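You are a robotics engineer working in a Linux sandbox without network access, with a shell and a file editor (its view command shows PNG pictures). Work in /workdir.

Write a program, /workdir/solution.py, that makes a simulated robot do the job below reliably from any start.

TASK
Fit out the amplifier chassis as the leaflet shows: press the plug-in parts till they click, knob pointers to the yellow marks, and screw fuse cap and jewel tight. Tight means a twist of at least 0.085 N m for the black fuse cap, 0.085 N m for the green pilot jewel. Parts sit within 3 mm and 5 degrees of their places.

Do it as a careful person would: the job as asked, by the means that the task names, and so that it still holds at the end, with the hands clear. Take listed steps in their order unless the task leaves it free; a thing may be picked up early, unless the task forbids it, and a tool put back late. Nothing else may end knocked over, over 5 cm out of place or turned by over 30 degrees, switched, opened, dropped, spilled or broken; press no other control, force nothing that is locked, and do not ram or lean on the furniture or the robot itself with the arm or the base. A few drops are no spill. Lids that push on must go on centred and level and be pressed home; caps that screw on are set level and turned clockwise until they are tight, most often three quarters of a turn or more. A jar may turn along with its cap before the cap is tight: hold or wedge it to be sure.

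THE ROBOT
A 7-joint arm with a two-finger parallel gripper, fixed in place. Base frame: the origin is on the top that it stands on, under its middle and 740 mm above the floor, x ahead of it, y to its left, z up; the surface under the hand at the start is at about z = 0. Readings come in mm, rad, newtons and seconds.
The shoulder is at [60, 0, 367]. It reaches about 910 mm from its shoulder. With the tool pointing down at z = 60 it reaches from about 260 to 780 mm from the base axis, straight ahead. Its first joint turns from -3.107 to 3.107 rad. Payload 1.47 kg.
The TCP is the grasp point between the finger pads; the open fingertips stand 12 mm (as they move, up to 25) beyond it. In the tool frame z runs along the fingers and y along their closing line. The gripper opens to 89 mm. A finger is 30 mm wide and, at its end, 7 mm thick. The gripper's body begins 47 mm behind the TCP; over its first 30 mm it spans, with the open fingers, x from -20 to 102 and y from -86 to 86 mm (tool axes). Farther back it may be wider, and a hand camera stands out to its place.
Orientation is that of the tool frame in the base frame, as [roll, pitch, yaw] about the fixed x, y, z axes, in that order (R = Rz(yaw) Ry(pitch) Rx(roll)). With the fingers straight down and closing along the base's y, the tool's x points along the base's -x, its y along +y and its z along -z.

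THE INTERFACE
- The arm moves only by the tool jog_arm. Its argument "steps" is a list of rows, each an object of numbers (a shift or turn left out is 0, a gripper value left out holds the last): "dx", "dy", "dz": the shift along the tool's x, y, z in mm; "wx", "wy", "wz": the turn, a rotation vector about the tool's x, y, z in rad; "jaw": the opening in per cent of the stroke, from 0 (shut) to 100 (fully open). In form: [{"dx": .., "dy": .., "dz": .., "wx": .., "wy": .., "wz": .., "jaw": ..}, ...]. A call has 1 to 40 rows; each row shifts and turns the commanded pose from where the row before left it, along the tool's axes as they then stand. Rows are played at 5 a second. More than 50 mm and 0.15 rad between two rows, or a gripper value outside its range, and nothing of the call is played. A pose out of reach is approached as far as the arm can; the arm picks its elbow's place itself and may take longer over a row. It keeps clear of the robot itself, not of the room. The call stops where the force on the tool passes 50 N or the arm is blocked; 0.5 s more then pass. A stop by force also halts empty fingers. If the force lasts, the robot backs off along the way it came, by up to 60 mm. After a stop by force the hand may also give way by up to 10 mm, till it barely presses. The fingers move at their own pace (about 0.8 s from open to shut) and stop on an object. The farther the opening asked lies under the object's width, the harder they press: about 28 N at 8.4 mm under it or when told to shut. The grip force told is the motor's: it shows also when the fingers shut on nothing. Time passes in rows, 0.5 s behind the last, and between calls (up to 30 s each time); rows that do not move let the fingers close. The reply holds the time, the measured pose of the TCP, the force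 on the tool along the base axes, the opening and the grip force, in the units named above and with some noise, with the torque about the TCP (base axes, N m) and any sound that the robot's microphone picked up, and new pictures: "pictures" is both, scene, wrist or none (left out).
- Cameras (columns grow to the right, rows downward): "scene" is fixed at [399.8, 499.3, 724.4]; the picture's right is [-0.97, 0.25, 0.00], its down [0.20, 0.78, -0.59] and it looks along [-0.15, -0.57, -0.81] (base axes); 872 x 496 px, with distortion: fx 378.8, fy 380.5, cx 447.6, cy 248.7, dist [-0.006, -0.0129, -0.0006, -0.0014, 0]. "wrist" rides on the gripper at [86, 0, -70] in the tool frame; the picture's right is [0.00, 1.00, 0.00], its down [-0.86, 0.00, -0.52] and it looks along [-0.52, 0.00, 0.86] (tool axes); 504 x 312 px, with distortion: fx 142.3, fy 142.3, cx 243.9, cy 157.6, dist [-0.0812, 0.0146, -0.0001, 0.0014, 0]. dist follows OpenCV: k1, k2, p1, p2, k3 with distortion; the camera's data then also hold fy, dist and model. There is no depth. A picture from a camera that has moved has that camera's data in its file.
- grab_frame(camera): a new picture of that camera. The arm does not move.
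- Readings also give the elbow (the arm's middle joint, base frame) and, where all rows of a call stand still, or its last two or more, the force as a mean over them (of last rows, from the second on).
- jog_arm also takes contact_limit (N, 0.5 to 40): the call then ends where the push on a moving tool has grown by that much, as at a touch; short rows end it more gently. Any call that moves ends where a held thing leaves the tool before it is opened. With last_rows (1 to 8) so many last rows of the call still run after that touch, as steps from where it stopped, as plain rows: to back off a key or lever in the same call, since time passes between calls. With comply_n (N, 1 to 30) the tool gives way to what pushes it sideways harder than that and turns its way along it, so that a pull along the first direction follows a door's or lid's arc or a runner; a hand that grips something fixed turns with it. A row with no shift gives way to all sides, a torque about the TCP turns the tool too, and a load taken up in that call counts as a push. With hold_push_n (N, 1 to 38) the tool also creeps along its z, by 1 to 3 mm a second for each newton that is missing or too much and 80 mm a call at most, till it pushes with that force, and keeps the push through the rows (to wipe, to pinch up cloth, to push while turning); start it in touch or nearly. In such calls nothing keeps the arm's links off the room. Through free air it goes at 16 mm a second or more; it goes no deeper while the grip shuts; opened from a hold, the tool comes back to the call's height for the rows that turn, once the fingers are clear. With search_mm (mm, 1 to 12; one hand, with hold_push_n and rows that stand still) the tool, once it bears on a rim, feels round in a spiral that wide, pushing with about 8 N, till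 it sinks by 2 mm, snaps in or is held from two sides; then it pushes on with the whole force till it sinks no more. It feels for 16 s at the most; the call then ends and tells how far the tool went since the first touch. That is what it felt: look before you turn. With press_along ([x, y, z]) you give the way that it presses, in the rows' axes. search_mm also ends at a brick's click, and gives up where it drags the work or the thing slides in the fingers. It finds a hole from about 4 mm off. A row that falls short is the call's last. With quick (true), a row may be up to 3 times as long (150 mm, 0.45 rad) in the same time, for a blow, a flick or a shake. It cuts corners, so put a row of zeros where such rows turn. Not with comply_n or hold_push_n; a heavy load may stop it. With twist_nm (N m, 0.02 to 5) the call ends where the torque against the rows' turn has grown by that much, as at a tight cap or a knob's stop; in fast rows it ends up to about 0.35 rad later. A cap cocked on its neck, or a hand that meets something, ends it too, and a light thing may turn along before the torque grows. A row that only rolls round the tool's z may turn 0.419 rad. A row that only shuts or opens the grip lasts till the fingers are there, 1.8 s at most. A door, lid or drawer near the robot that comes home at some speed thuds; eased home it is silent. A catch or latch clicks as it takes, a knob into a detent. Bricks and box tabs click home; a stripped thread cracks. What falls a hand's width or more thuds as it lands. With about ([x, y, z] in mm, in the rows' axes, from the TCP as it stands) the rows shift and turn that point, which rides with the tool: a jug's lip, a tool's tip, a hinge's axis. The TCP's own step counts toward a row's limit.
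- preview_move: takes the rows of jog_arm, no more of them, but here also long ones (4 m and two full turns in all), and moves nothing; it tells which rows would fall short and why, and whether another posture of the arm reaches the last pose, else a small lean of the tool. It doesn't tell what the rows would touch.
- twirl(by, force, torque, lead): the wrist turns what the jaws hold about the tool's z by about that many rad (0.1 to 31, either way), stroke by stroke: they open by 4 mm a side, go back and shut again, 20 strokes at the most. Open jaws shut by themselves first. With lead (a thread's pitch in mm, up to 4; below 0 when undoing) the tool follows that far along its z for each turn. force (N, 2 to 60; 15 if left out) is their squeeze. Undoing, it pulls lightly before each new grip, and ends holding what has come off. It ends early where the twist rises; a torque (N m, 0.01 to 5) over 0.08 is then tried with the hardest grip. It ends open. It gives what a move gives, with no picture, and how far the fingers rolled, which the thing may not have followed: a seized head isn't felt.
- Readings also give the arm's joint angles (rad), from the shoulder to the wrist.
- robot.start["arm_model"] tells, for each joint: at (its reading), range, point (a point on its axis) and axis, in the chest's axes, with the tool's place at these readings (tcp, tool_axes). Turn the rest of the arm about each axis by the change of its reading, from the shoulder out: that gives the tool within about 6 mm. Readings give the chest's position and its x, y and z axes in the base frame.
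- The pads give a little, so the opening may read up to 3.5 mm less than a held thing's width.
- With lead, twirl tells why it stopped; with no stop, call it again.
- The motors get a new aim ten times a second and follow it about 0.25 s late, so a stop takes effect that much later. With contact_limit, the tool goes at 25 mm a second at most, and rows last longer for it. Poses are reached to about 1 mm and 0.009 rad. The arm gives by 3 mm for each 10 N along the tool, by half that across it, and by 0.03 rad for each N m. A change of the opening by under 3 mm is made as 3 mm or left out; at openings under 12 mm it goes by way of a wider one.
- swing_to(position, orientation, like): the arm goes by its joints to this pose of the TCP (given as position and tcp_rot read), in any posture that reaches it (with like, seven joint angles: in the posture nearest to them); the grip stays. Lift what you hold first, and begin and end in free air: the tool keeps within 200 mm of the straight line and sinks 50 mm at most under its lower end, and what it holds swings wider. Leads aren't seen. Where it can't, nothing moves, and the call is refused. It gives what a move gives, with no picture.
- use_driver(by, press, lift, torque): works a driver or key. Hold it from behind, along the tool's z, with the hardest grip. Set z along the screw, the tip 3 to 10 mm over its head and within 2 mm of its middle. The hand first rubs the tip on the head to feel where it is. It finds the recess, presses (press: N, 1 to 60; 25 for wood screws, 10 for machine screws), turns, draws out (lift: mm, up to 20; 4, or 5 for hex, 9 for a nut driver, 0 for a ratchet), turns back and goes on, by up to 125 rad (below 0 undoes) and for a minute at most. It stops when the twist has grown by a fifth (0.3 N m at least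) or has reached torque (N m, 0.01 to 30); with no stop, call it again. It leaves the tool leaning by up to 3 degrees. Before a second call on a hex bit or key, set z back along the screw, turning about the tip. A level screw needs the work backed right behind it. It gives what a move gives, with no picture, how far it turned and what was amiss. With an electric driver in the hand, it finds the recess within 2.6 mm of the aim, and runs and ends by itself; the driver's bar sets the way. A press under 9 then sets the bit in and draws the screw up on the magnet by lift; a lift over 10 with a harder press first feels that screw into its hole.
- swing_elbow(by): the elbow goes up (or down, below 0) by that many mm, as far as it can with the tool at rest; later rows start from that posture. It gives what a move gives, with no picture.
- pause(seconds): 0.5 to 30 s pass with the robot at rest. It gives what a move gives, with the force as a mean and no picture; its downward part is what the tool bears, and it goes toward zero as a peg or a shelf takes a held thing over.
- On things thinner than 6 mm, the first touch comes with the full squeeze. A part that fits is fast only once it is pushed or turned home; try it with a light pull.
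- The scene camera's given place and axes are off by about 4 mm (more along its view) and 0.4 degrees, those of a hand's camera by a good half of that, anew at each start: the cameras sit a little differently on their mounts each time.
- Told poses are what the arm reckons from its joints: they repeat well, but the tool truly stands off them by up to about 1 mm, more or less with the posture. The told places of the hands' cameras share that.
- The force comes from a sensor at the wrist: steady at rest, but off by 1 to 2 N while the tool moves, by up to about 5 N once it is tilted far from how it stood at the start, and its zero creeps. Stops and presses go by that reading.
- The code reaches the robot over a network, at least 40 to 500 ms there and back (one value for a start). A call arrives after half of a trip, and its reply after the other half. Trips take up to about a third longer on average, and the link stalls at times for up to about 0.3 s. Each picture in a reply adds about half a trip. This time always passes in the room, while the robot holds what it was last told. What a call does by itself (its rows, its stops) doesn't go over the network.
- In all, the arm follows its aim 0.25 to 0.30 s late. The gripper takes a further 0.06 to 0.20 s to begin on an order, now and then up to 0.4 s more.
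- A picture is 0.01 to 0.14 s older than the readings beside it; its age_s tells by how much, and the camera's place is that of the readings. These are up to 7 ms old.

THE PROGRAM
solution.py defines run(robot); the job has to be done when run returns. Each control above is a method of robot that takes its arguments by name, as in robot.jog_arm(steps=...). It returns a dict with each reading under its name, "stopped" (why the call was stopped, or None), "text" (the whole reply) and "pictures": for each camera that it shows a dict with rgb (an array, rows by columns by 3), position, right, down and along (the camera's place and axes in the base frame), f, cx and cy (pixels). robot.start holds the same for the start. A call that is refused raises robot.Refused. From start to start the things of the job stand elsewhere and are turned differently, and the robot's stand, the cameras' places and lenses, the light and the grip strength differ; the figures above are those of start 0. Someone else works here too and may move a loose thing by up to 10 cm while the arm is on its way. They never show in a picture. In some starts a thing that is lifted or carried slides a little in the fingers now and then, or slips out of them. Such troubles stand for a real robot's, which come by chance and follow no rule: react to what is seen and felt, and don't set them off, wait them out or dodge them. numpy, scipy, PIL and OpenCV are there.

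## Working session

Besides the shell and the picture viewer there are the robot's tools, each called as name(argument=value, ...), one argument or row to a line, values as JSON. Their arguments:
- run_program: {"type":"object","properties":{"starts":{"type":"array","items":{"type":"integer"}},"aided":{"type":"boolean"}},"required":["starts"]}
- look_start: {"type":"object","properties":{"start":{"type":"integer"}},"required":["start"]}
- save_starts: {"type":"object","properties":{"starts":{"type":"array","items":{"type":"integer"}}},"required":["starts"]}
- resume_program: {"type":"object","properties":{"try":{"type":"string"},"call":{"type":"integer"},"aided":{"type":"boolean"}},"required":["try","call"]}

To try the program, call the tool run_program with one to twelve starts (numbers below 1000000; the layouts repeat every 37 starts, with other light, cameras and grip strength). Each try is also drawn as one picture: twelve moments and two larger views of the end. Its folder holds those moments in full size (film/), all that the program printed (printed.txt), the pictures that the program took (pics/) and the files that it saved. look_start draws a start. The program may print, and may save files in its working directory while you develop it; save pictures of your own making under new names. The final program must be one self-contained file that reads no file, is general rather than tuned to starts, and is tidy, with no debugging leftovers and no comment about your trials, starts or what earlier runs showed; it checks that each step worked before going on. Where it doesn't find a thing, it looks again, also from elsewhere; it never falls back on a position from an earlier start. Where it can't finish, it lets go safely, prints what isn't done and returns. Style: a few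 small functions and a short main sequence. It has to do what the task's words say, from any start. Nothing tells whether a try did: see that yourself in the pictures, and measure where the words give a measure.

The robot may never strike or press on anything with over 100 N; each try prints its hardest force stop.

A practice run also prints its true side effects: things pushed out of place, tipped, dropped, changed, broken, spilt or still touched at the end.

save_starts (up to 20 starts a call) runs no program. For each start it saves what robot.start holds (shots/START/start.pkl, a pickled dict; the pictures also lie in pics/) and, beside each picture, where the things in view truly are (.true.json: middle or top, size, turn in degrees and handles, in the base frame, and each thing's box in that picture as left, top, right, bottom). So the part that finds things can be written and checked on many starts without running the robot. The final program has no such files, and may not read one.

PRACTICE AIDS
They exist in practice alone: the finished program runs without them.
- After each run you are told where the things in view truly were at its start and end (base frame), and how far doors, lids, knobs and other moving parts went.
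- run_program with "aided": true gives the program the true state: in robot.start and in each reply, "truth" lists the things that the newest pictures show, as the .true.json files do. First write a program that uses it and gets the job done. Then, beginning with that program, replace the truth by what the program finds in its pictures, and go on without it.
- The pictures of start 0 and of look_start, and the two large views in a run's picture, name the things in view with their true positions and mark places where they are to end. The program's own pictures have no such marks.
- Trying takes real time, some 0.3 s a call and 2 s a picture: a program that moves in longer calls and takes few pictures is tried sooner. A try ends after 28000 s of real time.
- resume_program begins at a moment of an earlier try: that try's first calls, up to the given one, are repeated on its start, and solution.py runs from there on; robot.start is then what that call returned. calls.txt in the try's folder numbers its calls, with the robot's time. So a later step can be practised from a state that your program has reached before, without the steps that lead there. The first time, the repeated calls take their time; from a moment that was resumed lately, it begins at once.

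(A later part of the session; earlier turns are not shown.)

```bash
cd /workdir && ls && cat mk.sh && wc -l src/*.py && cat src/a_geom.py src/b_arm.py
```

```text
__pycache__
aim.py
base0.py
calls.py
cam0.py
cfg.py
cfg_collect.py
cfg_flip.py
cfg_full.py
cfg_link.py
cfg_pin.py
chk.py
data
dev.py
e1.py
e2.py
e3.py
e4.py
ed.py
endnet.py
ends.py
ev0.py
ev1.py
ev2.py
ev3.py
exp1.py
exp10.py
exp11.py
exp12.py
exp2.py
exp3.py
exp4.py
exp5.py
exp6.py
exp7.py
exp8.py
exp9.py
explib.py
fix1.py
fix2.py
head.py
kin0.py
kin1.py
label.py
learn.py
lib0.py
m1.py
m2.py
m3.py
m4.py
m5.py
m6.py
mem.py
mk.sh
mock.py
mock72.txt
moved.py
net.py
net2.py
old
pack.py
paint.py
paint2.py
pics
pl1.py
pl2.py
pl3.py
pl4.py
pl5.py
pl6.py
pl7.py
plot.py
pp.py
prep.py
refine.py
relabel.py
runs
sheets.py
shots
shots.py
solution.py
spy.py
src
start0
t1.py
t10.py
t11.py
t12.py
t13.py
t14.py
t15.py
t16.py
t17.py
t18.py
t19.py
t2.py
t20.py
t3.py
t4.py
t40.py
t41.py
t42.py
t43.py
t44.py
t45.py
t46.py
t47.py
t48.py
t49.py
t5.py
t50.py
t51.py
t52.py
t53.py
t54.py
t55.py
t56.py
t57.py
t58.py
t59.py
t6.py
t60.py
t61.py
t62.py
t63.py
t64.py
t65.py
t66.py
t67.py
t68.py
t68b.txt
t68c.txt
t69.py
t69a.txt
t69b.txt
t7.py
t70.py
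t71.py
t72.py
t73.py
t74.py
t75.py
t76.py
t77.py
t78.py
t79.py
t8.py
t80.py
t81.py
t82.py
t83.py
t84.py
t85.py
t86.py
t87.py
t88.py
t89.py
t9.py
t90.py
t91.py
tl.py
tools_dump.py
tools_sheet.py
tr.sh
track.py
v
#!/bin/bash
cd /workdir; cat src/[a-z]_*.py "$@" > solution.py; python3 -m py_compile solution.py
   156 src/a_geom.py
   293 src/b_arm.py
   112 src/c_view.py
    83 src/d_chassis.py
    78 src/e_parts.py
   103 src/f_bench.py
   151 src/g_sight.py
   223 src/h_plan.py
   168 src/i_shop.py
   424 src/j_job.py
   335 src/z_weights.py
  2126 total
import base64
import functools
import io
import itertools
import lzma
from types import SimpleNamespace

import cv2
import numpy as np
from numpy.lib.stride_tricks import sliding_window_view
from scipy.optimize import least_squares
from scipy.spatial.transform import Rotation
from scipy.special import softmax

# ---------------------------------------------------------------- geometry

UP, SKEW = np.array([0.0, 0.0, 1.0]), np.array([0.61, 0.53, 0.59])
CHANCE = np.random.default_rng(0)


def vec(*values):
    return np.array(values, float)


def norm(v):
    return np.sqrt(dot(v, v))


def dot(a, b):
    return np.einsum("...i,...i->...", a, b)


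def unit(v):
    return v / np.maximum(norm(v), 1e-9)[..., None]


def wrap(angle):
    return (angle + np.pi) % (2 * np.pi) - np.pi


def heading(angle):
    """The level unit vector at this angle from the base's x."""
    return np.stack([np.cos(angle), np.sin(angle), np.zeros(np.shape(angle))], -1)


def turn(axis, angle):
    """Rotation matrices about x, y or z (axis 0, 1 or 2)."""
    j, k = (axis + 1) % 3, (axis + 2) % 3
    R = np.zeros(np.shape(angle) + (3, 3))
    R[..., axis, axis] = 1
    R[..., j, j] = R[..., k, k] = np.cos(angle)
    R[..., k, j], R[..., j, k] = np.sin(angle), -np.sin(angle)
    return R


def frame(z, x):
    """Rotation matrices with this z axis and an x axis as near as can be to x."""
    z = unit(z)
    x = unit(x - z * dot(x, z)[..., None])
    return np.stack(np.broadcast_arrays(x, np.cross(z, x), z), -1)


def rotvec(R):
    return Rotation.from_matrix(R).as_rotvec()


def rotation(v):
    return Rotation.from_rotvec(v).as_matrix()


def angle_between(a, b):
    return np.arctan2(norm(np.cross(a, b)), dot(a, b))


def grid(*axes):
    """All combinations of the values, one column for each axis."""
    return np.stack(np.meshgrid(*axes, indexing="ij"), -1).reshape(-1, len(axes)).astype(float)


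def climb(score, starts, spread, rounds=10, tries=24):
    """Moves each row of starts to where score is highest nearby. Gives the rows and their scores."""
    x, rng = starts, np.random.default_rng(0)
    for shrink in np.geomspace(1, 0.08, rounds):
        steps = shrink * spread * rng.normal(size=(len(x), tries // 2, x.shape[1]))
        trials = x[:, None] + np.concatenate([steps, -steps, 0 * steps[:, :1]], 1)
        scores = score(trials)
        best = np.take_along_axis(trials, np.argsort(-scores)[:, :4, None], 1)
        x = vec(0.5, 0.25, 0.15, 0.1) @ best
    return x, score(x[:, None])[:, 0]


class Place:
    """A level frame on the table."""

    def __init__(self, x, y, yaw):
        self.pose, self.R = vec(x, y, yaw), turn(2, yaw)

    def at(self, *local):
        return self.put(vec(*local))

    def put(self, points):
        return vec(*self.pose[:2], 0) + points @ self.R.T

    def take(self, points):
        return (points - vec(*self.pose[:2], 0)) @ self.R

    def box(self, centre, half):
        return Box(self.at(*centre), half, self.R)


class Box:
    def __init__(self, centre, half, R=np.eye(3)):
        self.centre, self.half, self.R = np.asarray(centre, float), np.asarray(half, float), R

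    def distance(self, points):
        d = np.abs((points - self.centre) @ self.R) - self.half
        return norm(np.maximum(d, 0)) + np.minimum(d.max(-1), 0)

    def hull(self):
        return self.centre + (grid(*[np.linspace(-1, 1, 9)] * 3) * self.half) @ self.R.T


class Cylinder:
    def __init__(self, foot, axis, length, radius):
        self.centre, self.axis = foot + axis * length / 2, axis
        self.half = vec(radius, length / 2)

    def distance(self, points):
        offset = points - self.centre
        along = offset @ self.axis
        a = np.sqrt(np.maximum(dot(offset, offset) - along ** 2, 0)) - self.half[0]
        b = np.abs(along) - self.half[1]
        return np.hypot(np.maximum(a, 0), np.maximum(b, 0)) + np.minimum(np.maximum(a, b), 0)

    def hull(self):
        rim = self.half[0] * heading(np.arange(16) * np.pi / 8) @ frame(self.axis, SKEW).T
        return self.centre + np.concatenate([rim - self.half[1] * self.axis, rim + self.half[1] * self.axis])


def clearance(balls, solids, far=40.0):
    """Least gap between sets of balls (..., n, [x, y, z, radius]) and the solids."""
    points, radii = balls[..., :3].reshape(-1, *balls.shape[-2:-1], 3), balls[..., 3].reshape(-1, balls.shape[-2])
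    gap = np.full(radii.shape[0], float(far))
    low, high, reach = points.min(0, initial=1e4), points.max(0, initial=-1e4), radii.max(0, initial=0) + far
    for solid in solids:
        near = norm(np.clip(solid.centre, low, high) - solid.centre) < norm(solid.half) + reach
        if near.any():
            gap = np.minimum(gap, (solid.distance(points[:, near]) - radii[:, near]).min(-1))
    return gap.reshape(balls.shape[:-2])


def carried(balls, p, R):
    """Balls given in a frame, placed at the poses (p, R) of that frame."""
    points = p[..., None, :] + balls[:, :3] @ np.swapaxes(R, -1, -2)
    return np.concatenate([points, np.broadcast_to(balls[:, 3:], points.shape[:-1] + (1,))], -1)


# ---------------------------------------------------------------- the robot's shape and motion

SHOULDER = vec(60, 0, 367)
UPPER_ARM, FOREARM, WRIST = vec(52.5, 0, 293), vec(-77.5, 0, 342.5), vec(-76, 0, 247)
STAND = [Box((5, 40, 85), (135, 170, 15)), Cylinder(vec(0, 0, 0), UP, 70, 110),
         Cylinder(vec(60, 0, 100), UP, 12, 64), Cylinder(vec(60, 0, 100), UP, 190, 48)]
TABLE = Box((0, 0, -50), (2000, 2000, 50))
POSTS = [Cylinder(vec(-100, 170, 100), UP, 900, 35), Cylinder(vec(60, 0, 100), UP, 190, 62)]
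JOINT_GIVE, TOOL_GIVE = 1e-6 * vec(0.7, 1.2, 1.5, 1.1, 1.0, 0.9, 1.2), 0.26  # rad for each N mm, mm for each N
FULL_OPENING = 88.9
NOTHING = np.zeros((0, 4))
PAD_WIDTH, PAD_LENGTH = 30.0, 37.0


def fingertip(opening):
    """How far the fingertips stand beyond the TCP."""
    return np.sqrt(55.0 ** 2 - (opening / 2 - 9) ** 2) - 30


@functools.cache
def hand_balls(opening):
    """The gripper and its camera as balls in the tool frame."""
    y, z = opening / 2, fingertip(opening)
    finger = [grid(np.linspace(-11.5, 11.5, 5), [y + 3.5], z - 3.5 - vec(0, 6, 13, 21, 29, 37), [3.5]),
              grid([-4, 4], [y + 9.5], [z - 12], [4.5]), grid([-3, 3], [y + 12], [z - 21], [6]),
              grid([0], [y + 13], [z - 31], [9]), grid([-8, 8], [y + 11], [z - 47], [8]),
              grid([0], [y + 19], [z - 44], [9]), grid([0], [y + 26], [z - 59], [9]),
              grid([0], [0.75 * y + 46], [-40 - 0.72 * y], [11])]
    body = [grid([-7, 6, 19], np.linspace(-41, 41, 5), [-61], [13]), grid([3, 13], [-31, 0, 31], [-84], [23]),
            grid([-7, 13], [-31, 0, 31], [-106], [23]), grid([0], [-12, 12], [-135, -160], [40]),
            grid([-46], [-12, 12], [-97, -113], [16]), grid([93], [0], [-85], [20]),
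            grid([66], [0], [-104], [12]), grid([0], [0], [-200, -240], [48])]
    finger = np.concatenate(finger)
    return np.concatenate([finger, finger * (1, -1, 1, 1)] + body)


def hand_clearance(opening, p, R, solids, far=40.0):
    """The gap between the hand and the solids at each of many poses."""
    return np.concatenate([clearance(carried(hand_balls(opening), p[i:i + 400], R[i:i + 400]), solids, far)
                           for i in range(0, len(p) + 1, 400)])


def forward(q):
    """The tool's pose, and the arm's links as balls, at joint angles q."""
    R3 = turn(2, q[..., 0]) @ turn(1, q[..., 1]) @ turn(2, q[..., 2])
    R4 = R3 @ turn(1, q[..., 3])
    R6 = R4 @ turn(2, q[..., 4]) @ turn(1, q[..., 5])
    elbow = SHOULDER + R3 @ UPPER_ARM
    wrist = elbow + R4 @ FOREARM
    links = [carried(grid([0], [0], [-100], [62]), elbow, R3), carried(grid([0], [-45, 45], [0], [58]), elbow, R3),
             carried(grid([0], [0], [-260, -180, -100], [52]), wrist, R4),
             carried(grid([0], [-40, 40], [0], [50]), wrist, R6)]
    return wrist + R6 @ WRIST, R6 @ turn(2, q[..., 6] + np.pi), np.concatenate(links, -2)


def bearing(p):
    """The way in which points lie from the shoulder, as an angle from the base's x."""
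    return np.arctan2(p[..., 1], p[..., 0] - SHOULDER[0])


def postures(p, R, limits, q7=np.linspace(-2.95, 2.95, 60)):
    """All joint angles that give this tool pose without winding the arm up, over a range of angles of the last joint."""
    R6 = R @ turn(2, -q7 - np.pi)
    span = p - R6 @ WRIST - SHOULDER
    d, l1, l2 = norm(span), norm(UPPER_ARM), norm(FOREARM)
    sx, sz = dot(span, R6[..., 0]), dot(span, R6[..., 2])
    with np.errstate(invalid="ignore"):
        q4 = np.arccos((d * d - l1 * l1 - l2 * l2) / (2 * l1 * l2))
        q4 += np.arctan2(UPPER_ARM[0], UPPER_ARM[2]) - np.arctan2(FOREARM[0], FOREARM[2])
        span4 = FOREARM + turn(1, -q4) @ UPPER_ARM
        spread = np.arccos(span4[:, 2] / np.hypot(sx, sz))
    found = []
    for side in (1, -1):
        q6 = wrap(-np.arctan2(sx, sz) - side * spread)
        R5 = R6 @ turn(1, -q6)
        q5 = wrap(np.arctan2(0, span4[:, 0]) - np.arctan2(dot(span, R5[..., 1]), dot(span, R5[..., 0])))
        R3 = R5 @ turn(2, -q5) @ turn(1, -q4)
        q1, q3 = np.arctan2(R3[:, 1, 2], R3[:, 0, 2]), np.arctan2(R3[:, 2, 1], -R3[:, 2, 0])
        q2 = np.arccos(np.clip(R3[:, 2, 2], -1, 1))
        found += [np.stack([q1, q2, q3, q4, q5, q6, q7], 1),
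                  np.stack([wrap(q1 + np.pi), -q2, wrap(q3 + np.pi), q4, q5, q6, q7], 1)]
    q = np.concatenate(found)
    winding = np.abs(q[:, 0] + q[:, 2] - bearing(p))
    return q[((q > limits[0] + 0.06) & (q < limits[1] - 0.06)).all(1) & (winding < 2.5)]


def jacobian(q):
    """How the tool's place (in units of 300 mm) and turn follow from the joints."""
    p, R, _ = forward(np.concatenate([q[..., None, :], q[..., None, :] + 1e-4 * np.eye(7)], -2))
    W = R[..., 1:, :, :] @ np.swapaxes(R[..., :1, :, :], -1, -2)
    spin = np.stack([W[..., 2, 1], W[..., 0, 2], W[..., 1, 0]], -1)
    return np.swapaxes(np.concatenate([(p[..., 1:, :] - p[..., :1, :]) / 300, spin], -1), -1, -2) / 1e-4


def row(shift, spin):
    return dict(zip(("dx", "dy", "dz", "wx", "wy", "wz"), map(float, [*shift, *spin])))


class Trouble(Exception):
    """A step did not go as planned."""


class Arm:
    def __init__(self, robot):
        self.robot = robot
        self.limits = np.array(robot.start["arm_model"]["range"]).T
        self.load, self.bias, self.barred = NOTHING, np.zeros(6), []
        self.clicked = self.bumped = False
        self.note(robot.start)

    def note(self, reply):
        self.reply, self.q = reply, vec(*reply["joint angles"])
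        self.p, self.R = vec(*reply["position"]), Rotation.from_euler("xyz", reply["tcp_rot"]).as_matrix()
        self.opening, self.wrench = reply["opening"], np.r_[reply["contact_force"], reply["ft_torque"]]
        self.force, self.torque = np.split(self.wrench - self.bias, 2)
        self.clicked |= "snap" in reply.get("heard", "")
        self.bumped |= "passed its limit" in (reply["stopped"] or "")
        if "out of reach" in reply.get("text", ""):
            self.barred.append((self.p, self.R))
        return reply

    def jog(self, rows, **options):
        try:
            return self.note(self.robot.jog_arm(steps=rows, **options))
        except self.robot.Refused as refusal:
            raise Trouble(f"a move was refused ({refusal})")

    def line(self, p, R=None, step=30.0, rest=0, **options):
        """Moves the tool straight to a pose, by step mm a row, and rests there for some rows."""
        R = self.R if R is None else R
        spin = rotvec(self.R.T @ R)
        n = int(np.clip(np.ceil(max(norm(p - self.p) / step, norm(spin) / 0.12)), 1, 40 - rest))
        rows = [row((p - self.p) / n @ self.R @ rotation(spin * i / n), spin / n) for i in range(n)]
        return self.jog(rows + [{}] * rest, **options)

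    def go(self, p, R=None, step=30.0, tolerance=2, **options):
        """Moves the tool straight to a pose in free air and checks that it got there."""
        for _ in range(2):
            if self.line(p, R, step, rest=1, **options)["stopped"]:
                raise Trouble(f"the arm {self.reply['stopped']}")
            if norm(self.p - p) < tolerance:
                return
        raise Trouble("the arm fell short")

    def bear(self, force, p, R):
        """Pushes straight down with about this force while the tool stays over the pose (p, R).
        The joints give under a load, and not only upward, so their aim is set against that."""
        J = jacobian(self.q) * vec(300, 300, 300, 1, 1, 1)[:, None]
        excess = self.force * (UP if force and self.opening < 2.5 else 1) - force * UP
        aim = ((J * JOINT_GIVE) @ J[:3].T + TOOL_GIVE * np.eye(6, 3)) @ excess
        aim += 0.7 * np.r_[(p - self.p) * (1, 1, 0), rotvec(R @ self.R.T)]
        return self.jog([row(aim[:3] @ self.R, aim[3:] @ self.R), {}, {}])

    def pushing(self, force):
        """The options of a call that keeps a downward push."""
        return dict(hold_push_n=force, press_along=(-UP @ self.R).tolist())

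    def roll(self, angle, centre, step, rest=0, **options):
        """Turns the tool about the upright through centre, by step rad a row, and rests for some rows."""
        count, pivot = int(np.ceil(abs(angle) / step)), (centre - self.p) * (1, 1, 0) @ self.R
        return self.jog([row(0 * UP, UP @ self.R * angle / count)] * count + [{}] * rest, about=pivot.tolist(), **options)

    def ease(self):
        """Takes a push off."""
        for _ in range(3):
            if norm(self.force) > 3:
                self.bear(0, self.p, self.R)

    def tare(self):
        """Takes the force and torque that show now, with nothing touched, for zero."""
        self.bias, self.force, self.torque = self.wrench, np.zeros(3), np.zeros(3)

    def twist(self, centre):
        """The torque on the tool about the upright through centre."""
        return self.torque[2] + np.cross(self.p - centre, self.force)[2] / 1000

    def jaws(self, opening):
        return self.jog([{"jaw": float(np.clip(100 * opening / FULL_OPENING, 0, 100))}])

    def body_clearance(self, q, solids, opening):
        """Gaps of the hand with its load, and of the links, to the solids and to the robot itself."""
        p, R, links = forward(q)
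        hand = carried(np.concatenate([hand_balls(opening)[::2], hand_balls(opening)[-40:], self.load]), p, R)
        bulge = SHOULDER + (turn(2, q[..., :1]) @ vec(0, 30, -95))
        to_shoulder = (np.minimum(norm(hand[..., :3] - SHOULDER) - 103, norm(hand[..., :3] - bulge) - 124)
                       - hand[..., 3]).min(-1)
        to_forearm = (norm(hand[..., -40:, None, :3] - links[..., None, :5, :3])
                      - hand[..., -40:, None, 3] - links[..., None, :5, 3]).min((-1, -2))
        own = np.minimum(np.minimum(to_shoulder, to_forearm), clearance(hand, STAND + POSTS))
        return clearance(hand, solids + [TABLE]), np.minimum(clearance(links, solids + STAND + POSTS[:1] + [TABLE]), own + 15)

    def posture_for(self, poses, solids, opening):
        """Joint angles at the first pose from which the arm can run through the others, and their cost."""
        path = [postures(*poses[0], self.limits)]
        if not len(path[0]) or any(norm(p - at) < 40 and norm(R - axes).max() < 0.3
                                   for p, R in poses for at, axes in self.barred):
            return None, np.inf
        cost = np.zeros(len(path[0]))
        for p, R in poses[1:]:
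            nearby = postures(p, R, self.limits)
            if not len(nearby):
                return None, np.inf
            jump = norm(path[-1][:, None] - nearby)
            path.append(nearby[jump.argmin(1)])
            cost += jump.min(1) ** 2 + 10 * (jump.min(1) > 1.0)
        path = np.array(path)
        margin = np.minimum(path - self.limits[0], self.limits[1] - path).min((0, 2))
        weakest = np.linalg.svd(jacobian(path), compute_uv=False)[..., -1].min(0)
        gap = self.body_clearance(path, solids, opening)[1].min(0)
        elbow = forward(path)[2][..., 1:3, 2].mean((0, 2))
        cost += 4 * np.maximum(0.4 - margin, 0) + 20 * np.maximum(0.15 - weakest, 0) + (660 - elbow) / 200
        cost += (40 - gap) / 30 + 10 * (gap < 15)
        cost = np.where(cost < 9, cost + 0.12 * np.abs(path[0] - self.q).sum(1), np.inf)
        return (path[0, cost.argmin()], cost.min()) if cost.min() < np.inf else (None, np.inf)

    def passable(self, a, b, ends, solids):
        """Whether straight moves of the joints from a to b touch nothing and keep the hand downward and near its line.
        Next to the ends of the way the room may be as tight as it is there."""
        t = np.linspace(0, 1, 6 + int(5 * norm(b - a).max(initial=0)))[:, None]
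        q = a[:, None] + t * (b - a)[:, None]
        p, R, _ = forward(q)
        upturn = R[..., 2, 2].max(1) - R[:, [0, -1], 2, 2].max(1)
        stray = norm(p - p[:, :1] - t * (p[:, -1:] - p[:, :1])).max(1)
        sink = p[:, [0, -1], 2].min(1) - p[..., 2].min(1)
        free = (stray < 170) & (sink < 40) & (upturn < 0.25) & (R[..., 2, 2].max(1) < -0.1)
        free &= (np.abs(bearing(p)).max(1) < 2.6) & (p[..., 2].max(1) < 650)
        if free.any():
            hand, links = self.body_clearance(q[free], solids, self.opening)
            hand_room, link_room = (gap.min() - 1 for gap in self.body_clearance(ends, solids, self.opening))
            away = 40 * norm(q[free, :, None] - ends).min(-1)
            free[free] = ((hand > np.minimum(25, np.clip(hand_room, 0, 9) + away)) & (links > min(link_room, 25))).all(1)
        return free

    def route(self, goal, solids):
        """Joint waypoints to the goal along which nothing is touched; none if there is no such way.
        Trees of free moves grow from both ends until they meet."""
        ends = np.array([self.q, goal])
        trees, fresh = [[[self.q]], [[goal]]], [[self.q]]
        for count, spread in enumerate(np.geomspace(0.15, 1.6, 40)):
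            tree = trees[1 - count % 2]
            tips, new = (np.reshape([way[-1] for way in ways], (-1, 7)) for ways in (tree, fresh))
            nearest = norm(new[:, None] - tips).argmin(1)
            joined = [fresh[i] + tree[nearest[i]][::-1] for i in np.flatnonzero(self.passable(new, tips[nearest], ends, solids))]
            if joined:
                way = np.array(min(joined, key=lambda way: norm(np.diff(way, axis=0)).sum()))
                return self.shortened(way[::-1] if count % 2 else way, solids)
            aims = self.q + CHANCE.random((60, 1)) * (goal - self.q) + spread * CHANCE.normal(size=(60, 7))
            aims = np.clip(aims, *(self.limits + [[0.1], [-0.1]]))
            nearest = norm(aims[:, None] - tips).argmin(1)
            steps = aims - tips[nearest]
            aims = tips[nearest] + unit(steps) * np.minimum(norm(steps), CHANCE.uniform(0.3, 1.5, 60))[:, None]
            fresh = [tree[nearest[i]] + [aims[i]] for i in np.flatnonzero(self.passable(tips[nearest], aims, ends, solids))]
            tree += fresh
        return []

    def shortened(self, way, solids):
        """The waypoints after the first that a way can't do without."""
        kept = [0]
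        while (i := kept[-1]) < len(way) - 1:
            free = self.passable(way[i] + 0 * way[i + 1:], way[i + 1:], way[[0, -1]], solids)
            kept.append(i + 1 + np.flatnonzero(free).max(initial=0))
        return list(way[kept[1:]])

    def leg(self, q, splits=3):
        """Goes straight by the joints to a posture, in pieces if it is refused as a whole. Tells whether it did."""
        p, R, _ = forward(q)
        try:
            self.note(self.robot.swing_to(position=p.tolist(), like=q.tolist(),
                                          orientation=Rotation.from_matrix(R).as_euler("xyz").tolist()))
        except self.robot.Refused:
            return splits > 0 and self.leg((self.q + q) / 2, splits - 1) and self.leg(q, splits - 1)
        if self.reply["stopped"]:
            raise Trouble(f"the arm {self.reply['stopped']}")
        return True

    def retreat(self):
        """Lifts the hand out of close quarters, to where it is easily turned."""
        outward = (self.p - SHOULDER) * (1, 1, 0)
        self.line(self.p + 60 * UP, step=15, contact_limit=10)
        self.line(vec(*self.p[:2], 340) + unit(outward) * (np.clip(norm(outward), 330, 600) - norm(outward)))

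    def swing(self, goal, solids):
        """Goes to a posture, round the solids. Tells whether it did."""
        for _ in range(3):
            way = self.route(goal, solids)
            if way and all(map(self.leg, way)):
                return True
            if self.p[2] < 320:
                self.retreat()
            elif not way:
                break
        return False
```

```bash
cd /workdir && cat src/h_plan.py src/e_parts.py
```

```text
# ---------------------------------------------------------------- choosing holds

TRANSIT = 235.0
LEANS = 0, -7, 7, -14, 14, -22, 22, -30, 30
ROLLS = np.arange(24) * np.pi / 12


class Hold(SimpleNamespace):
    """Poses p, R of the tool in the frame of a part of some kind whose foot is at the origin and whose axis is z.
    width is what the jaws will find, opening theirs on the way in, and risk tells how poor each hold is.
    When it is put down, the part is let go at some tilt with its foot at the height rest, and settles to its attitude."""
    attitude = tilt = rest = 0

    def __getitem__(self, index):
        return Hold(**{name: value[index] if np.ndim(value) else value for name, value in vars(self).items()})

    def on(self, foot, axes):
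        """The tool's poses for a part with this foot and these axes."""
        return foot + dot(axes, self.p[..., None, :]), axes @ self.R

    def load(self):
        """The held part as balls in the tool frame."""
        return carried(Part(self.kind, UP * self.kind.length / 2).balls(), -self.p @ self.R, self.R.T)

    def descent(self, p):
        """The points by which the TCP comes down to p: one in easy reach over everything, one right above p, and p."""
        outward = (p - SHOULDER) * (1, 1, 0)
        easier = np.clip(np.clip(norm(outward), 190, 680) - norm(outward), -80, 50)
        return p + UP * (TRANSIT - p[..., 2:]) + unit(outward) * easier[..., None], p + self.kind.rise * UP, p

    def gap(self, p, R, solids):
        """Clearance of the hand at these poses, shut or open, and on its way down to them."""
        shape, p, R = p.shape[:-1], p.reshape(-1, 3), R.reshape(-1, 3, 3)
        gap, (top, above, _) = np.full(len(p), 12.0), self.descent(p)
        path = [p, p + 15 * UP, above, above + (top - above) / 4, above + (top - above) / 2]
        for opening, at in [(self.opening, at) for at in path] + [(round(np.min(self.width)), p)]:
            live = gap > -2
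            gap[live] = np.minimum(gap[live], hand_clearance(opening, at[live], R[live], solids + [TABLE], 12))
        return gap.reshape(shape)

    def reach(self, arm, p, R, solids, further=()):
        """The posture in which to begin the way down to a pose and on through further ones, and its cost."""
        return arm.posture_for([(at, R) for at in self.descent(p)] + list(further), solids, self.opening)

    def centred(self, part, p, R, solids):
        """A tight pose shifted and turned a little to where the fingers have most room, and their clearance."""
        def room(x):
            at, turned = p + x * (1, 1, 0), turn(2, x[..., 2]) @ R
            own = hand_clearance(self.opening, at, turned, part.solids())
            return np.minimum(self.gap(at, turned, solids), own + 1) - 0.15 * norm(x * (1, 1, 20))

        x = climb(room, np.zeros((1, 3)), vec(1.2, 1.2, 0.04), 8, 20)[0][0]
        p, R = p + x * (1, 1, 0), turn(2, x[2]) @ R
        return p, R, self.gap(p, R, solids)

    def clear_of_part(self):
        own = Part(self.kind, UP * self.kind.length / 2).solids()
        return self[hand_clearance(self.opening, self.p, self.R, own) > 2]


def holds_across(kind, leans, shifts, heights, margin):
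    """Holds that close across the part's axis. The fingers lean from it, with the camera on the upper side if
    the lean is positive, and their tips stand at a shift from it and a height over the foot."""
    lean, shift, height = grid(np.radians(leans), shifts, heights).T
    tips, R = np.c_[shift, 0 * shift, height], turn(1, np.pi + lean)
    levels = np.arange(0.25, kind.length, 0.5)
    radii = np.interp(levels, *kind.corners.T)
    points = np.outer(levels, UP) + vec(0, 0.55, -0.55)[:, None, None] * np.outer(radii, (1, 0, 0))
    x, z = (np.float32(np.tensordot(axis, points, (1, 2)) - dot(tips, axis)[:, None, None]) for axis in (R[..., 0], R[..., 2]))
    inset = np.minimum(PAD_WIDTH / 2 - np.abs(x), np.minimum(-z, z + PAD_LENGTH))
    widest = (((inset > -2) * np.float32(radii)).max(2) * vec(1, 0.83, 0.83)).max(1)
    touch = (inset[:, 0] > 1.5) & (radii > widest[:, None] - 0.9)
    risk = 12 / (touch.sum(1) + 4) + 0.25 * np.maximum(8 - (inset[:, 0] * touch).max(1), 0) + 0.13 * (12 - margin)
    risk += 0.015 * np.abs(touch @ (levels - kind.length / 2)) / np.maximum(touch.sum(1), 1)
    holds = Hold(kind=kind, opening=2 * kind.radius + margin, p=tips - fingertip(2 * widest)[:, None] * R[:, :, 2], R=R,
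                 width=2 * widest, risk=risk, shift=shift, height=height)
    return holds[touch.any(1) & (widest > 0.72 * kind.radius)].clear_of_part()


def holds_endwise(kind, margin):
    """Holds from end to end, askew by up to 24 degrees."""
    ends = kind.corners[[1, -2], 1]
    flip, skew, shift, depth = grid([0, np.pi], np.radians(np.arange(-24, 25, 4)), np.arange(-8, 9, 2),
                                    np.arange(4 - 0.8 * ends.min(), kind.radius, 3)).T
    R = frame(vec(-1, 0, 0), vec(0, 1, 0)) @ turn(2, flip + skew)
    width = kind.length * np.cos(skew) + ends.sum() * np.abs(np.sin(skew))
    p = UP * kind.length / 2 + shift[:, None] * R[:, :, 0] + (depth - fingertip(width))[:, None] * R[:, :, 2]
    inset = np.minimum(depth + 0.8 * ends.min(), PAD_WIDTH / 2 - np.abs(shift) - kind.length / 2 * np.abs(np.sin(skew)))
    risk = 1 + 0.25 * np.maximum(8 - inset, 0) + 2 * np.abs(skew) + 0.1 * (14 - margin)
    holds = Hold(kind=kind, opening=min(kind.length + margin, FULL_OPENING), p=p, R=R, width=width, risk=risk)
    return holds[(inset > 1.5) & (width < holds.opening - 5)]


@functools.cache
def fitting_holds(kind, lean):
    """Sets of holds from above, or with this lean, in which a part can be fitted."""
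    sets = [holds_across(kind, [lean], np.arange(-7.5, 8, 2.5), kind.grip + vec(0, 2, 4, 6), margin) for margin in (12, 6)]
    for holds in sets:
        holds.risk += 0.12 * np.abs(holds.shift) + 0.1 * (holds.height - kind.grip)
    return sets


@functools.cache
def moving_holds(kind, attitude):
    """Sets of holds in which a part can be put down with its axis at this angle: upright, lying or upside down."""
    leans = np.outer([1, -1], [0, 15, 25, 33, 40, 47, 54, 62, 75, 90, 105, 120, 130, 140, 150, 165, 180]).ravel()
    lying = attitude == kind.tilt
    sets = [holds_across(kind, leans, np.arange(-12.5, 13, 2.5), np.linspace(-4, kind.length + 4, 15), margin)
            for margin in (12, 6)] + [holds_endwise(kind, margin) for margin in (14, 8) if lying]
    slack = 0.35 if lying else max(np.arctan2(kind.corners[[1, -2], 1][int(attitude > 0)], kind.length / 2) - 0.38, 0)
    for holds in (sets := [holds for holds in sets if len(holds.p)]):
        options = []
        for off in slack * np.linspace(-1, 1, 9):
            for tilt in [attitude + off, -attitude - off][:1 + lying]:
                axes = turn(1, tilt)
                foot = UP * (kind.drop(axes[:, 2]) - axes[2, 2] * kind.length / 2)
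                p, R = holds.on(foot, axes)
                gap = hand_clearance(holds.opening, p, R, [TABLE])
                fall = np.clip(2.5 - gap, 0, 12 * slack)
                risk = strain(R, gap + fall + 1) / 2 + 0.3 * fall + 1.5 * abs(off)
                options.append([risk, 0 * fall + tilt, foot[2] + fall])
        options = np.array(options)
        risk, holds.tilt, holds.rest = np.take_along_axis(options, options[:, :1].argmin(0)[None], 0)[0]
        holds.risk, holds.attitude = holds.risk + risk, attitude
    return [holds[holds.risk < 5] for holds in sets if (holds.risk < 5).any()]


def strain(R, gap):
    """How risky a pose of the hand is, by its tilt and its clearance."""
    return np.where((gap > 1.2) & (R[..., 2, 2] < -0.33), 1.5 * (1 + R[..., 2, 2]) ** 2 + 4 / (np.maximum(gap, 0) + 0.5), np.inf)


def pickups(arm, part, sets, solids, whim):
    """Yields ways to take a part where it is, about the safest first: risk, hold and the tool's pose."""
    axes, found = frame(part.axis, UP + SKEW / 1000) @ turn(2, ROLLS), []
    for holds in sets:
        p, R = holds.on(part.at(0), axes[:, None])
        rolls, index = np.nonzero((R[..., 2, 2] < -0.33) & (np.abs(R[..., 2, 1]) < 0.3))
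        p, R = p[rolls, index], R[rolls, index]
        gap = holds.gap(p, R, solids)
        risk = holds.risk[index] + strain(R, np.maximum(gap, 1.3)) + np.maximum(1.3 - gap, 0) + 8 * np.abs(R[:, 2, 1])
        risk[gap < (1.2 if part.axis[2] > 0.9 else -2)] = np.inf
        found += [(risk[i], holds[index[i]], p[i], R[i], gap[i])
                  for i in thinned(R.reshape(-1, 9), -risk, 0.15, 30) if risk[i] < 9]
    for risk, hold, p, R, gap in sorted(found, key=lambda way: way[0] + whim()):
        if gap < 3 and part.axis[2] < 0.9 and hold.reach(arm, p, R, solids)[1] < np.inf:
            p, R, gap = hold.centred(part, p, R, solids)
        if gap > 1.2 and hold.reach(arm, p, R, solids)[1] < np.inf:
            yield risk, hold, p, R


def placements(arm, hold, feet, axes, solids):
    """Of some poses of a held part, the indices of those that the hand can give it, best first."""
    p, R = hold.on(feet, axes)
    risk = strain(R, hold.gap(p, R, solids))
    for i in np.flatnonzero(risk < np.inf):
        risk[i] += hold.reach(arm, p[i], R[i], solids)[1] / 3
    return [i for i in risk.argsort() if risk[i] < np.inf]


def set_downs(arm, hold, spots, solids):
    """Yields, for each spot where it can be done, the part as it will rest there, and the tool's pose."""
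    kind, axes = hold.kind, turn(2, ROLLS[::2]) @ turn(1, hold.tilt)
    for spot in spots:
        feet = spot + UP * hold.rest - axes[..., 2] * (1, 1, 0) * kind.length / 2
        for i in placements(arm, hold, feet, axes, solids)[:1]:
            axis = unit(axes[i, :, 2] * (1, 1, 0)) * np.sin(hold.attitude) + UP * np.cos(hold.attitude)
            yield Part(kind, spot + UP * kind.drop(axis), axis), *hold.on(feet[i], axes[i])


def plan_move(arm, part, attitude, spots, solids, whim):
    """The safest way to put a part down at a free spot in some attitude; if lying, so that it can be stood up next.
    Gives the risk, the hold, the tool's poses for taking and for putting down, and the part as it will be."""
    for risk, hold, *take in itertools.islice(pickups(arm, part, moving_holds(part.kind, attitude), solids, whim), 5):
        for goal, *put in itertools.islice(set_downs(arm, hold, spots, solids), 3):
            sequel = plan_move(arm, goal, 0, spots, solids, whim)[0] if attitude == part.kind.tilt else 0
            if sequel < np.inf:
                return max(risk, sequel), hold, take, put, goal
    return (np.inf,)


def plan_fit(arm, part, foot, solids, whim):
    """The safest way to take an upright part such that it can be set with its foot at this point:
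    the hold and the tool's pose, or None."""
    for lean in LEANS:
        sets = []
        for holds in fitting_holds(part.kind, lean):
            p, R = holds.on(foot, turn(2, ROLLS[:, None]))
            risk = strain(R, holds.gap(p, R, solids))
            for row, i in enumerate(risk.argmin(1)):
                if risk[row, i] < np.inf and holds.reach(arm, p[row, i], R[row, i], solids)[0] is None:
                    risk[row] = np.inf
            best = np.sort(risk, 0)[:4]
            sets.append(Hold(**vars(holds) | {"risk": holds.risk + np.minimum(best, best[0] + 2).mean(0)}))
        for _, hold, *take in itertools.islice(pickups(arm, part, sets, solids, whim), 4):
            if placements(arm, hold, foot, turn(2, ROLLS), solids):
                return hold, take
    return None


def plan_stroke(arm, kind, foot, angle, solids, whim):
    """How to turn a part in its socket by this angle, or by as much of it as there is room for: the hold,
    the posture in which to come down, the tool's pose at the beginning, and the angle."""
    ways = []
    for lean, share in itertools.product(LEANS, (1, 0.6, 0.35, 0.2, 0.1)):
        cost = 0.05 * abs(lean) + 1 / share
        if any(way[0] < cost + 4 for way in ways):
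            continue
        axes = turn(2, ROLLS[:, None] + np.linspace(0, share * angle, 5))
        holds = fitting_holds(kind, lean)[0]
        holds = holds[np.argsort(holds.risk + 0.2 * np.abs(holds.shift))[:12]]
        p, R = holds.on(foot, axes[:, :, None])
        risk = holds.risk + strain(R, holds.gap(p, R, solids)).max(1)
        for row, i in enumerate(risk.argmin(1)):
            if risk[row, i] < risk.min() + 1.5:
                start, *further = zip(p[row, :, i], R[row, :, i])
                q, effort = holds[i].reach(arm, *start, solids, further)
                if q is not None:
                    ways.append((cost + risk[row, i] + effort / 3 + whim(), holds[i], q, *start, share * angle))
    if not ways:
        raise Trouble(f"there is no room to turn the {kind.name}")
    return min(ways, key=lambda way: way[0])[1:]

# ---------------------------------------------------------------- the parts


class Kind:
    """A round part. profile gives its radius at some heights over its foot; grip is the height down to which the
    fingers reach when it is fitted, tilt that of its axis when it lies, sunk its depth in a block's hole,
    and rise how far it is lifted to clear its socket."""

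    def __init__(self, name, profile, grip, tilt=90, sunk=0, rise=42):
        self.name, self.grip, self.tilt, self.sunk, self.rise = name, grip, np.radians(tilt), sunk, rise
        self.corners = vec((0, 0), *profile, (profile[-1][0], 0))
        self.length, self.radius = self.corners.max(0)
        self.spans = [(a[0], b[0], max(a[1], b[1])) for a, b in zip(self.corners, self.corners[1:]) if b[0] > a[0]]
        heights = np.r_[self.corners[1:-1, 0], np.linspace(0.01, self.length - 0.01, 2 + int(self.length / 14))]
        radii = np.r_[self.corners[1:-1, 1], np.interp(heights[len(profile):], *self.corners.T)]
        self.skin = (heading(np.arange(12) * np.pi / 6)[:, None] * radii[:, None]
                     + np.outer(heights - self.length / 2, UP)).reshape(-1, 3)

    def drop(self, axes):
        """How far its lowest point lies under its middle."""
        rise = axes[..., 2:]
        return (self.corners[:, 1] * np.sqrt(np.abs(1 - rise ** 2)) - (self.corners[:, 0] - self.length / 2) * rise).max(-1)

    @functools.cache
    def surface(self, count):
        """Points spread over the part as it shows from +x, measured from its middle, and their normals,
        which are as long as the area that they stand for."""
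        steps, t = np.diff(self.corners, axis=0), (np.arange(400) + 0.5) / 400
        line, slope = self.corners[:-1, None] + t[:, None] * steps[:, None], unit(steps)
        facing = np.where(np.abs(slope[:, 1]) < 0.15, 0.5, 1)
        area = np.cumsum(2 * np.pi * line[..., 1] * (facing * norm(steps))[:, None] / len(t))
        piece, i = np.divmod(np.searchsorted(area, (np.arange(count) + 0.5) / count * area[-1]), len(t))
        outward = heading(wrap(2.39996 * np.arange(count)) * facing[piece])
        points = outward * line[piece, i, 1:] + np.outer(line[piece, i, 0] - self.length / 2, UP)
        normals = outward * slope[piece, :1] - np.outer(slope[piece, 1], UP)
        return np.float32(points), np.float32(normals * area[-1] / count)


KINDS = OUTPUT_VALVE, RECTIFIER_VALVE, CAPACITOR, PREAMP_VALVE, CAN, LINK_PLUG, CARTRIDGE, FUSE_CAP, BULB, JEWEL, KNOB = (
    Kind("output valve", [(0, 9.5), (12, 9.5), (12, 16), (36, 16), (78, 15.3), (88, 11), (93, 1)], 55, sunk=12),
    Kind("rectifier valve", [(0, 9.5), (12, 9.5), (12, 16), (36, 16), (45, 14.5), (66, 18.7), (86, 14), (95, 10), (99, 1)],
         54, tilt=86, sunk=12),
    Kind("capacitor", [(0, 15), (62, 15)], 38),
    Kind("preamp valve", [(0, 6), (7, 6), (8, 10.5), (46, 10.5), (53, 7), (59, 1)], 24, sunk=7),
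    Kind("screening can", [(0, 14.4), (64, 14.4)], 40, rise=78),
    Kind("link plug", [(0, 6), (7, 6), (7, 12), (25, 12)], 11, sunk=7),
    Kind("fuse", [(0, 3.2), (32, 3.2)], 21.5, sunk=13),
    Kind("fuse cap", [(0, 10.3), (28, 10.3)], 10),
    Kind("pilot bulb", [(0, 4.5), (12, 4.5), (17, 5.4), (22, 4), (24, 1)], 14, sunk=12),
    Kind("jewel", [(0, 12.4), (17, 12.4), (22, 11), (27, 7), (29, 1)], 6),
    Kind("knob", [(0, 14), (3, 14), (3, 11.3), (19, 10.5)], 6, tilt=99))


class Part:
    def __init__(self, kind, middle, axis=UP):
        self.kind, self.middle, self.axis, self.sureness = kind, middle, axis, 1.0

    def at(self, height):
        return self.middle + np.multiply.outer(height - self.kind.length / 2, self.axis)

    def solids(self):
        return [Cylinder(self.at(low), self.axis, high - low, radius) for low, high, radius in self.kind.spans]

    def hull(self):
        return self.middle + self.kind.skin @ frame(self.axis, SKEW).T

    def balls(self):
        radius = min(self.kind.radius, self.kind.length / 2)
        return np.c_[self.at(np.linspace(radius, self.kind.length - radius, 5)), np.full(5, self.kind.radius)]


# In the leaflet's order: the kind, its sockets, the height of its foot when it is home and that under which
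# it has entered, and the push that it is given in the fingers.
LEAFLET = [(OUTPUT_VALVE, OUTPUTS, 53.5, 60.5, 26), (RECTIFIER_VALVE, [RECTIFIER], 53.5, 60.5, 26),
           (CAPACITOR, CLAMPS, 51.6, 61, 12), (PREAMP_VALVE, PREAMPS, 52.4, 58.2, 26), (CAN, PREAMPS, 51.1, 55.5, 8),
           (LINK_PLUG, [LINK], 53, 58.3, 26), (CARTRIDGE, [FUSE], 51.5, 57, 0), (FUSE_CAP, [FUSE], 61.0, 66.5, 0),
           (BULB, [PILOT], 52.1, 59, 26), (JEWEL, [PILOT], 56.8, 62.5, 0), (KNOB, SHAFTS, 54.1, 63, 0)]
```

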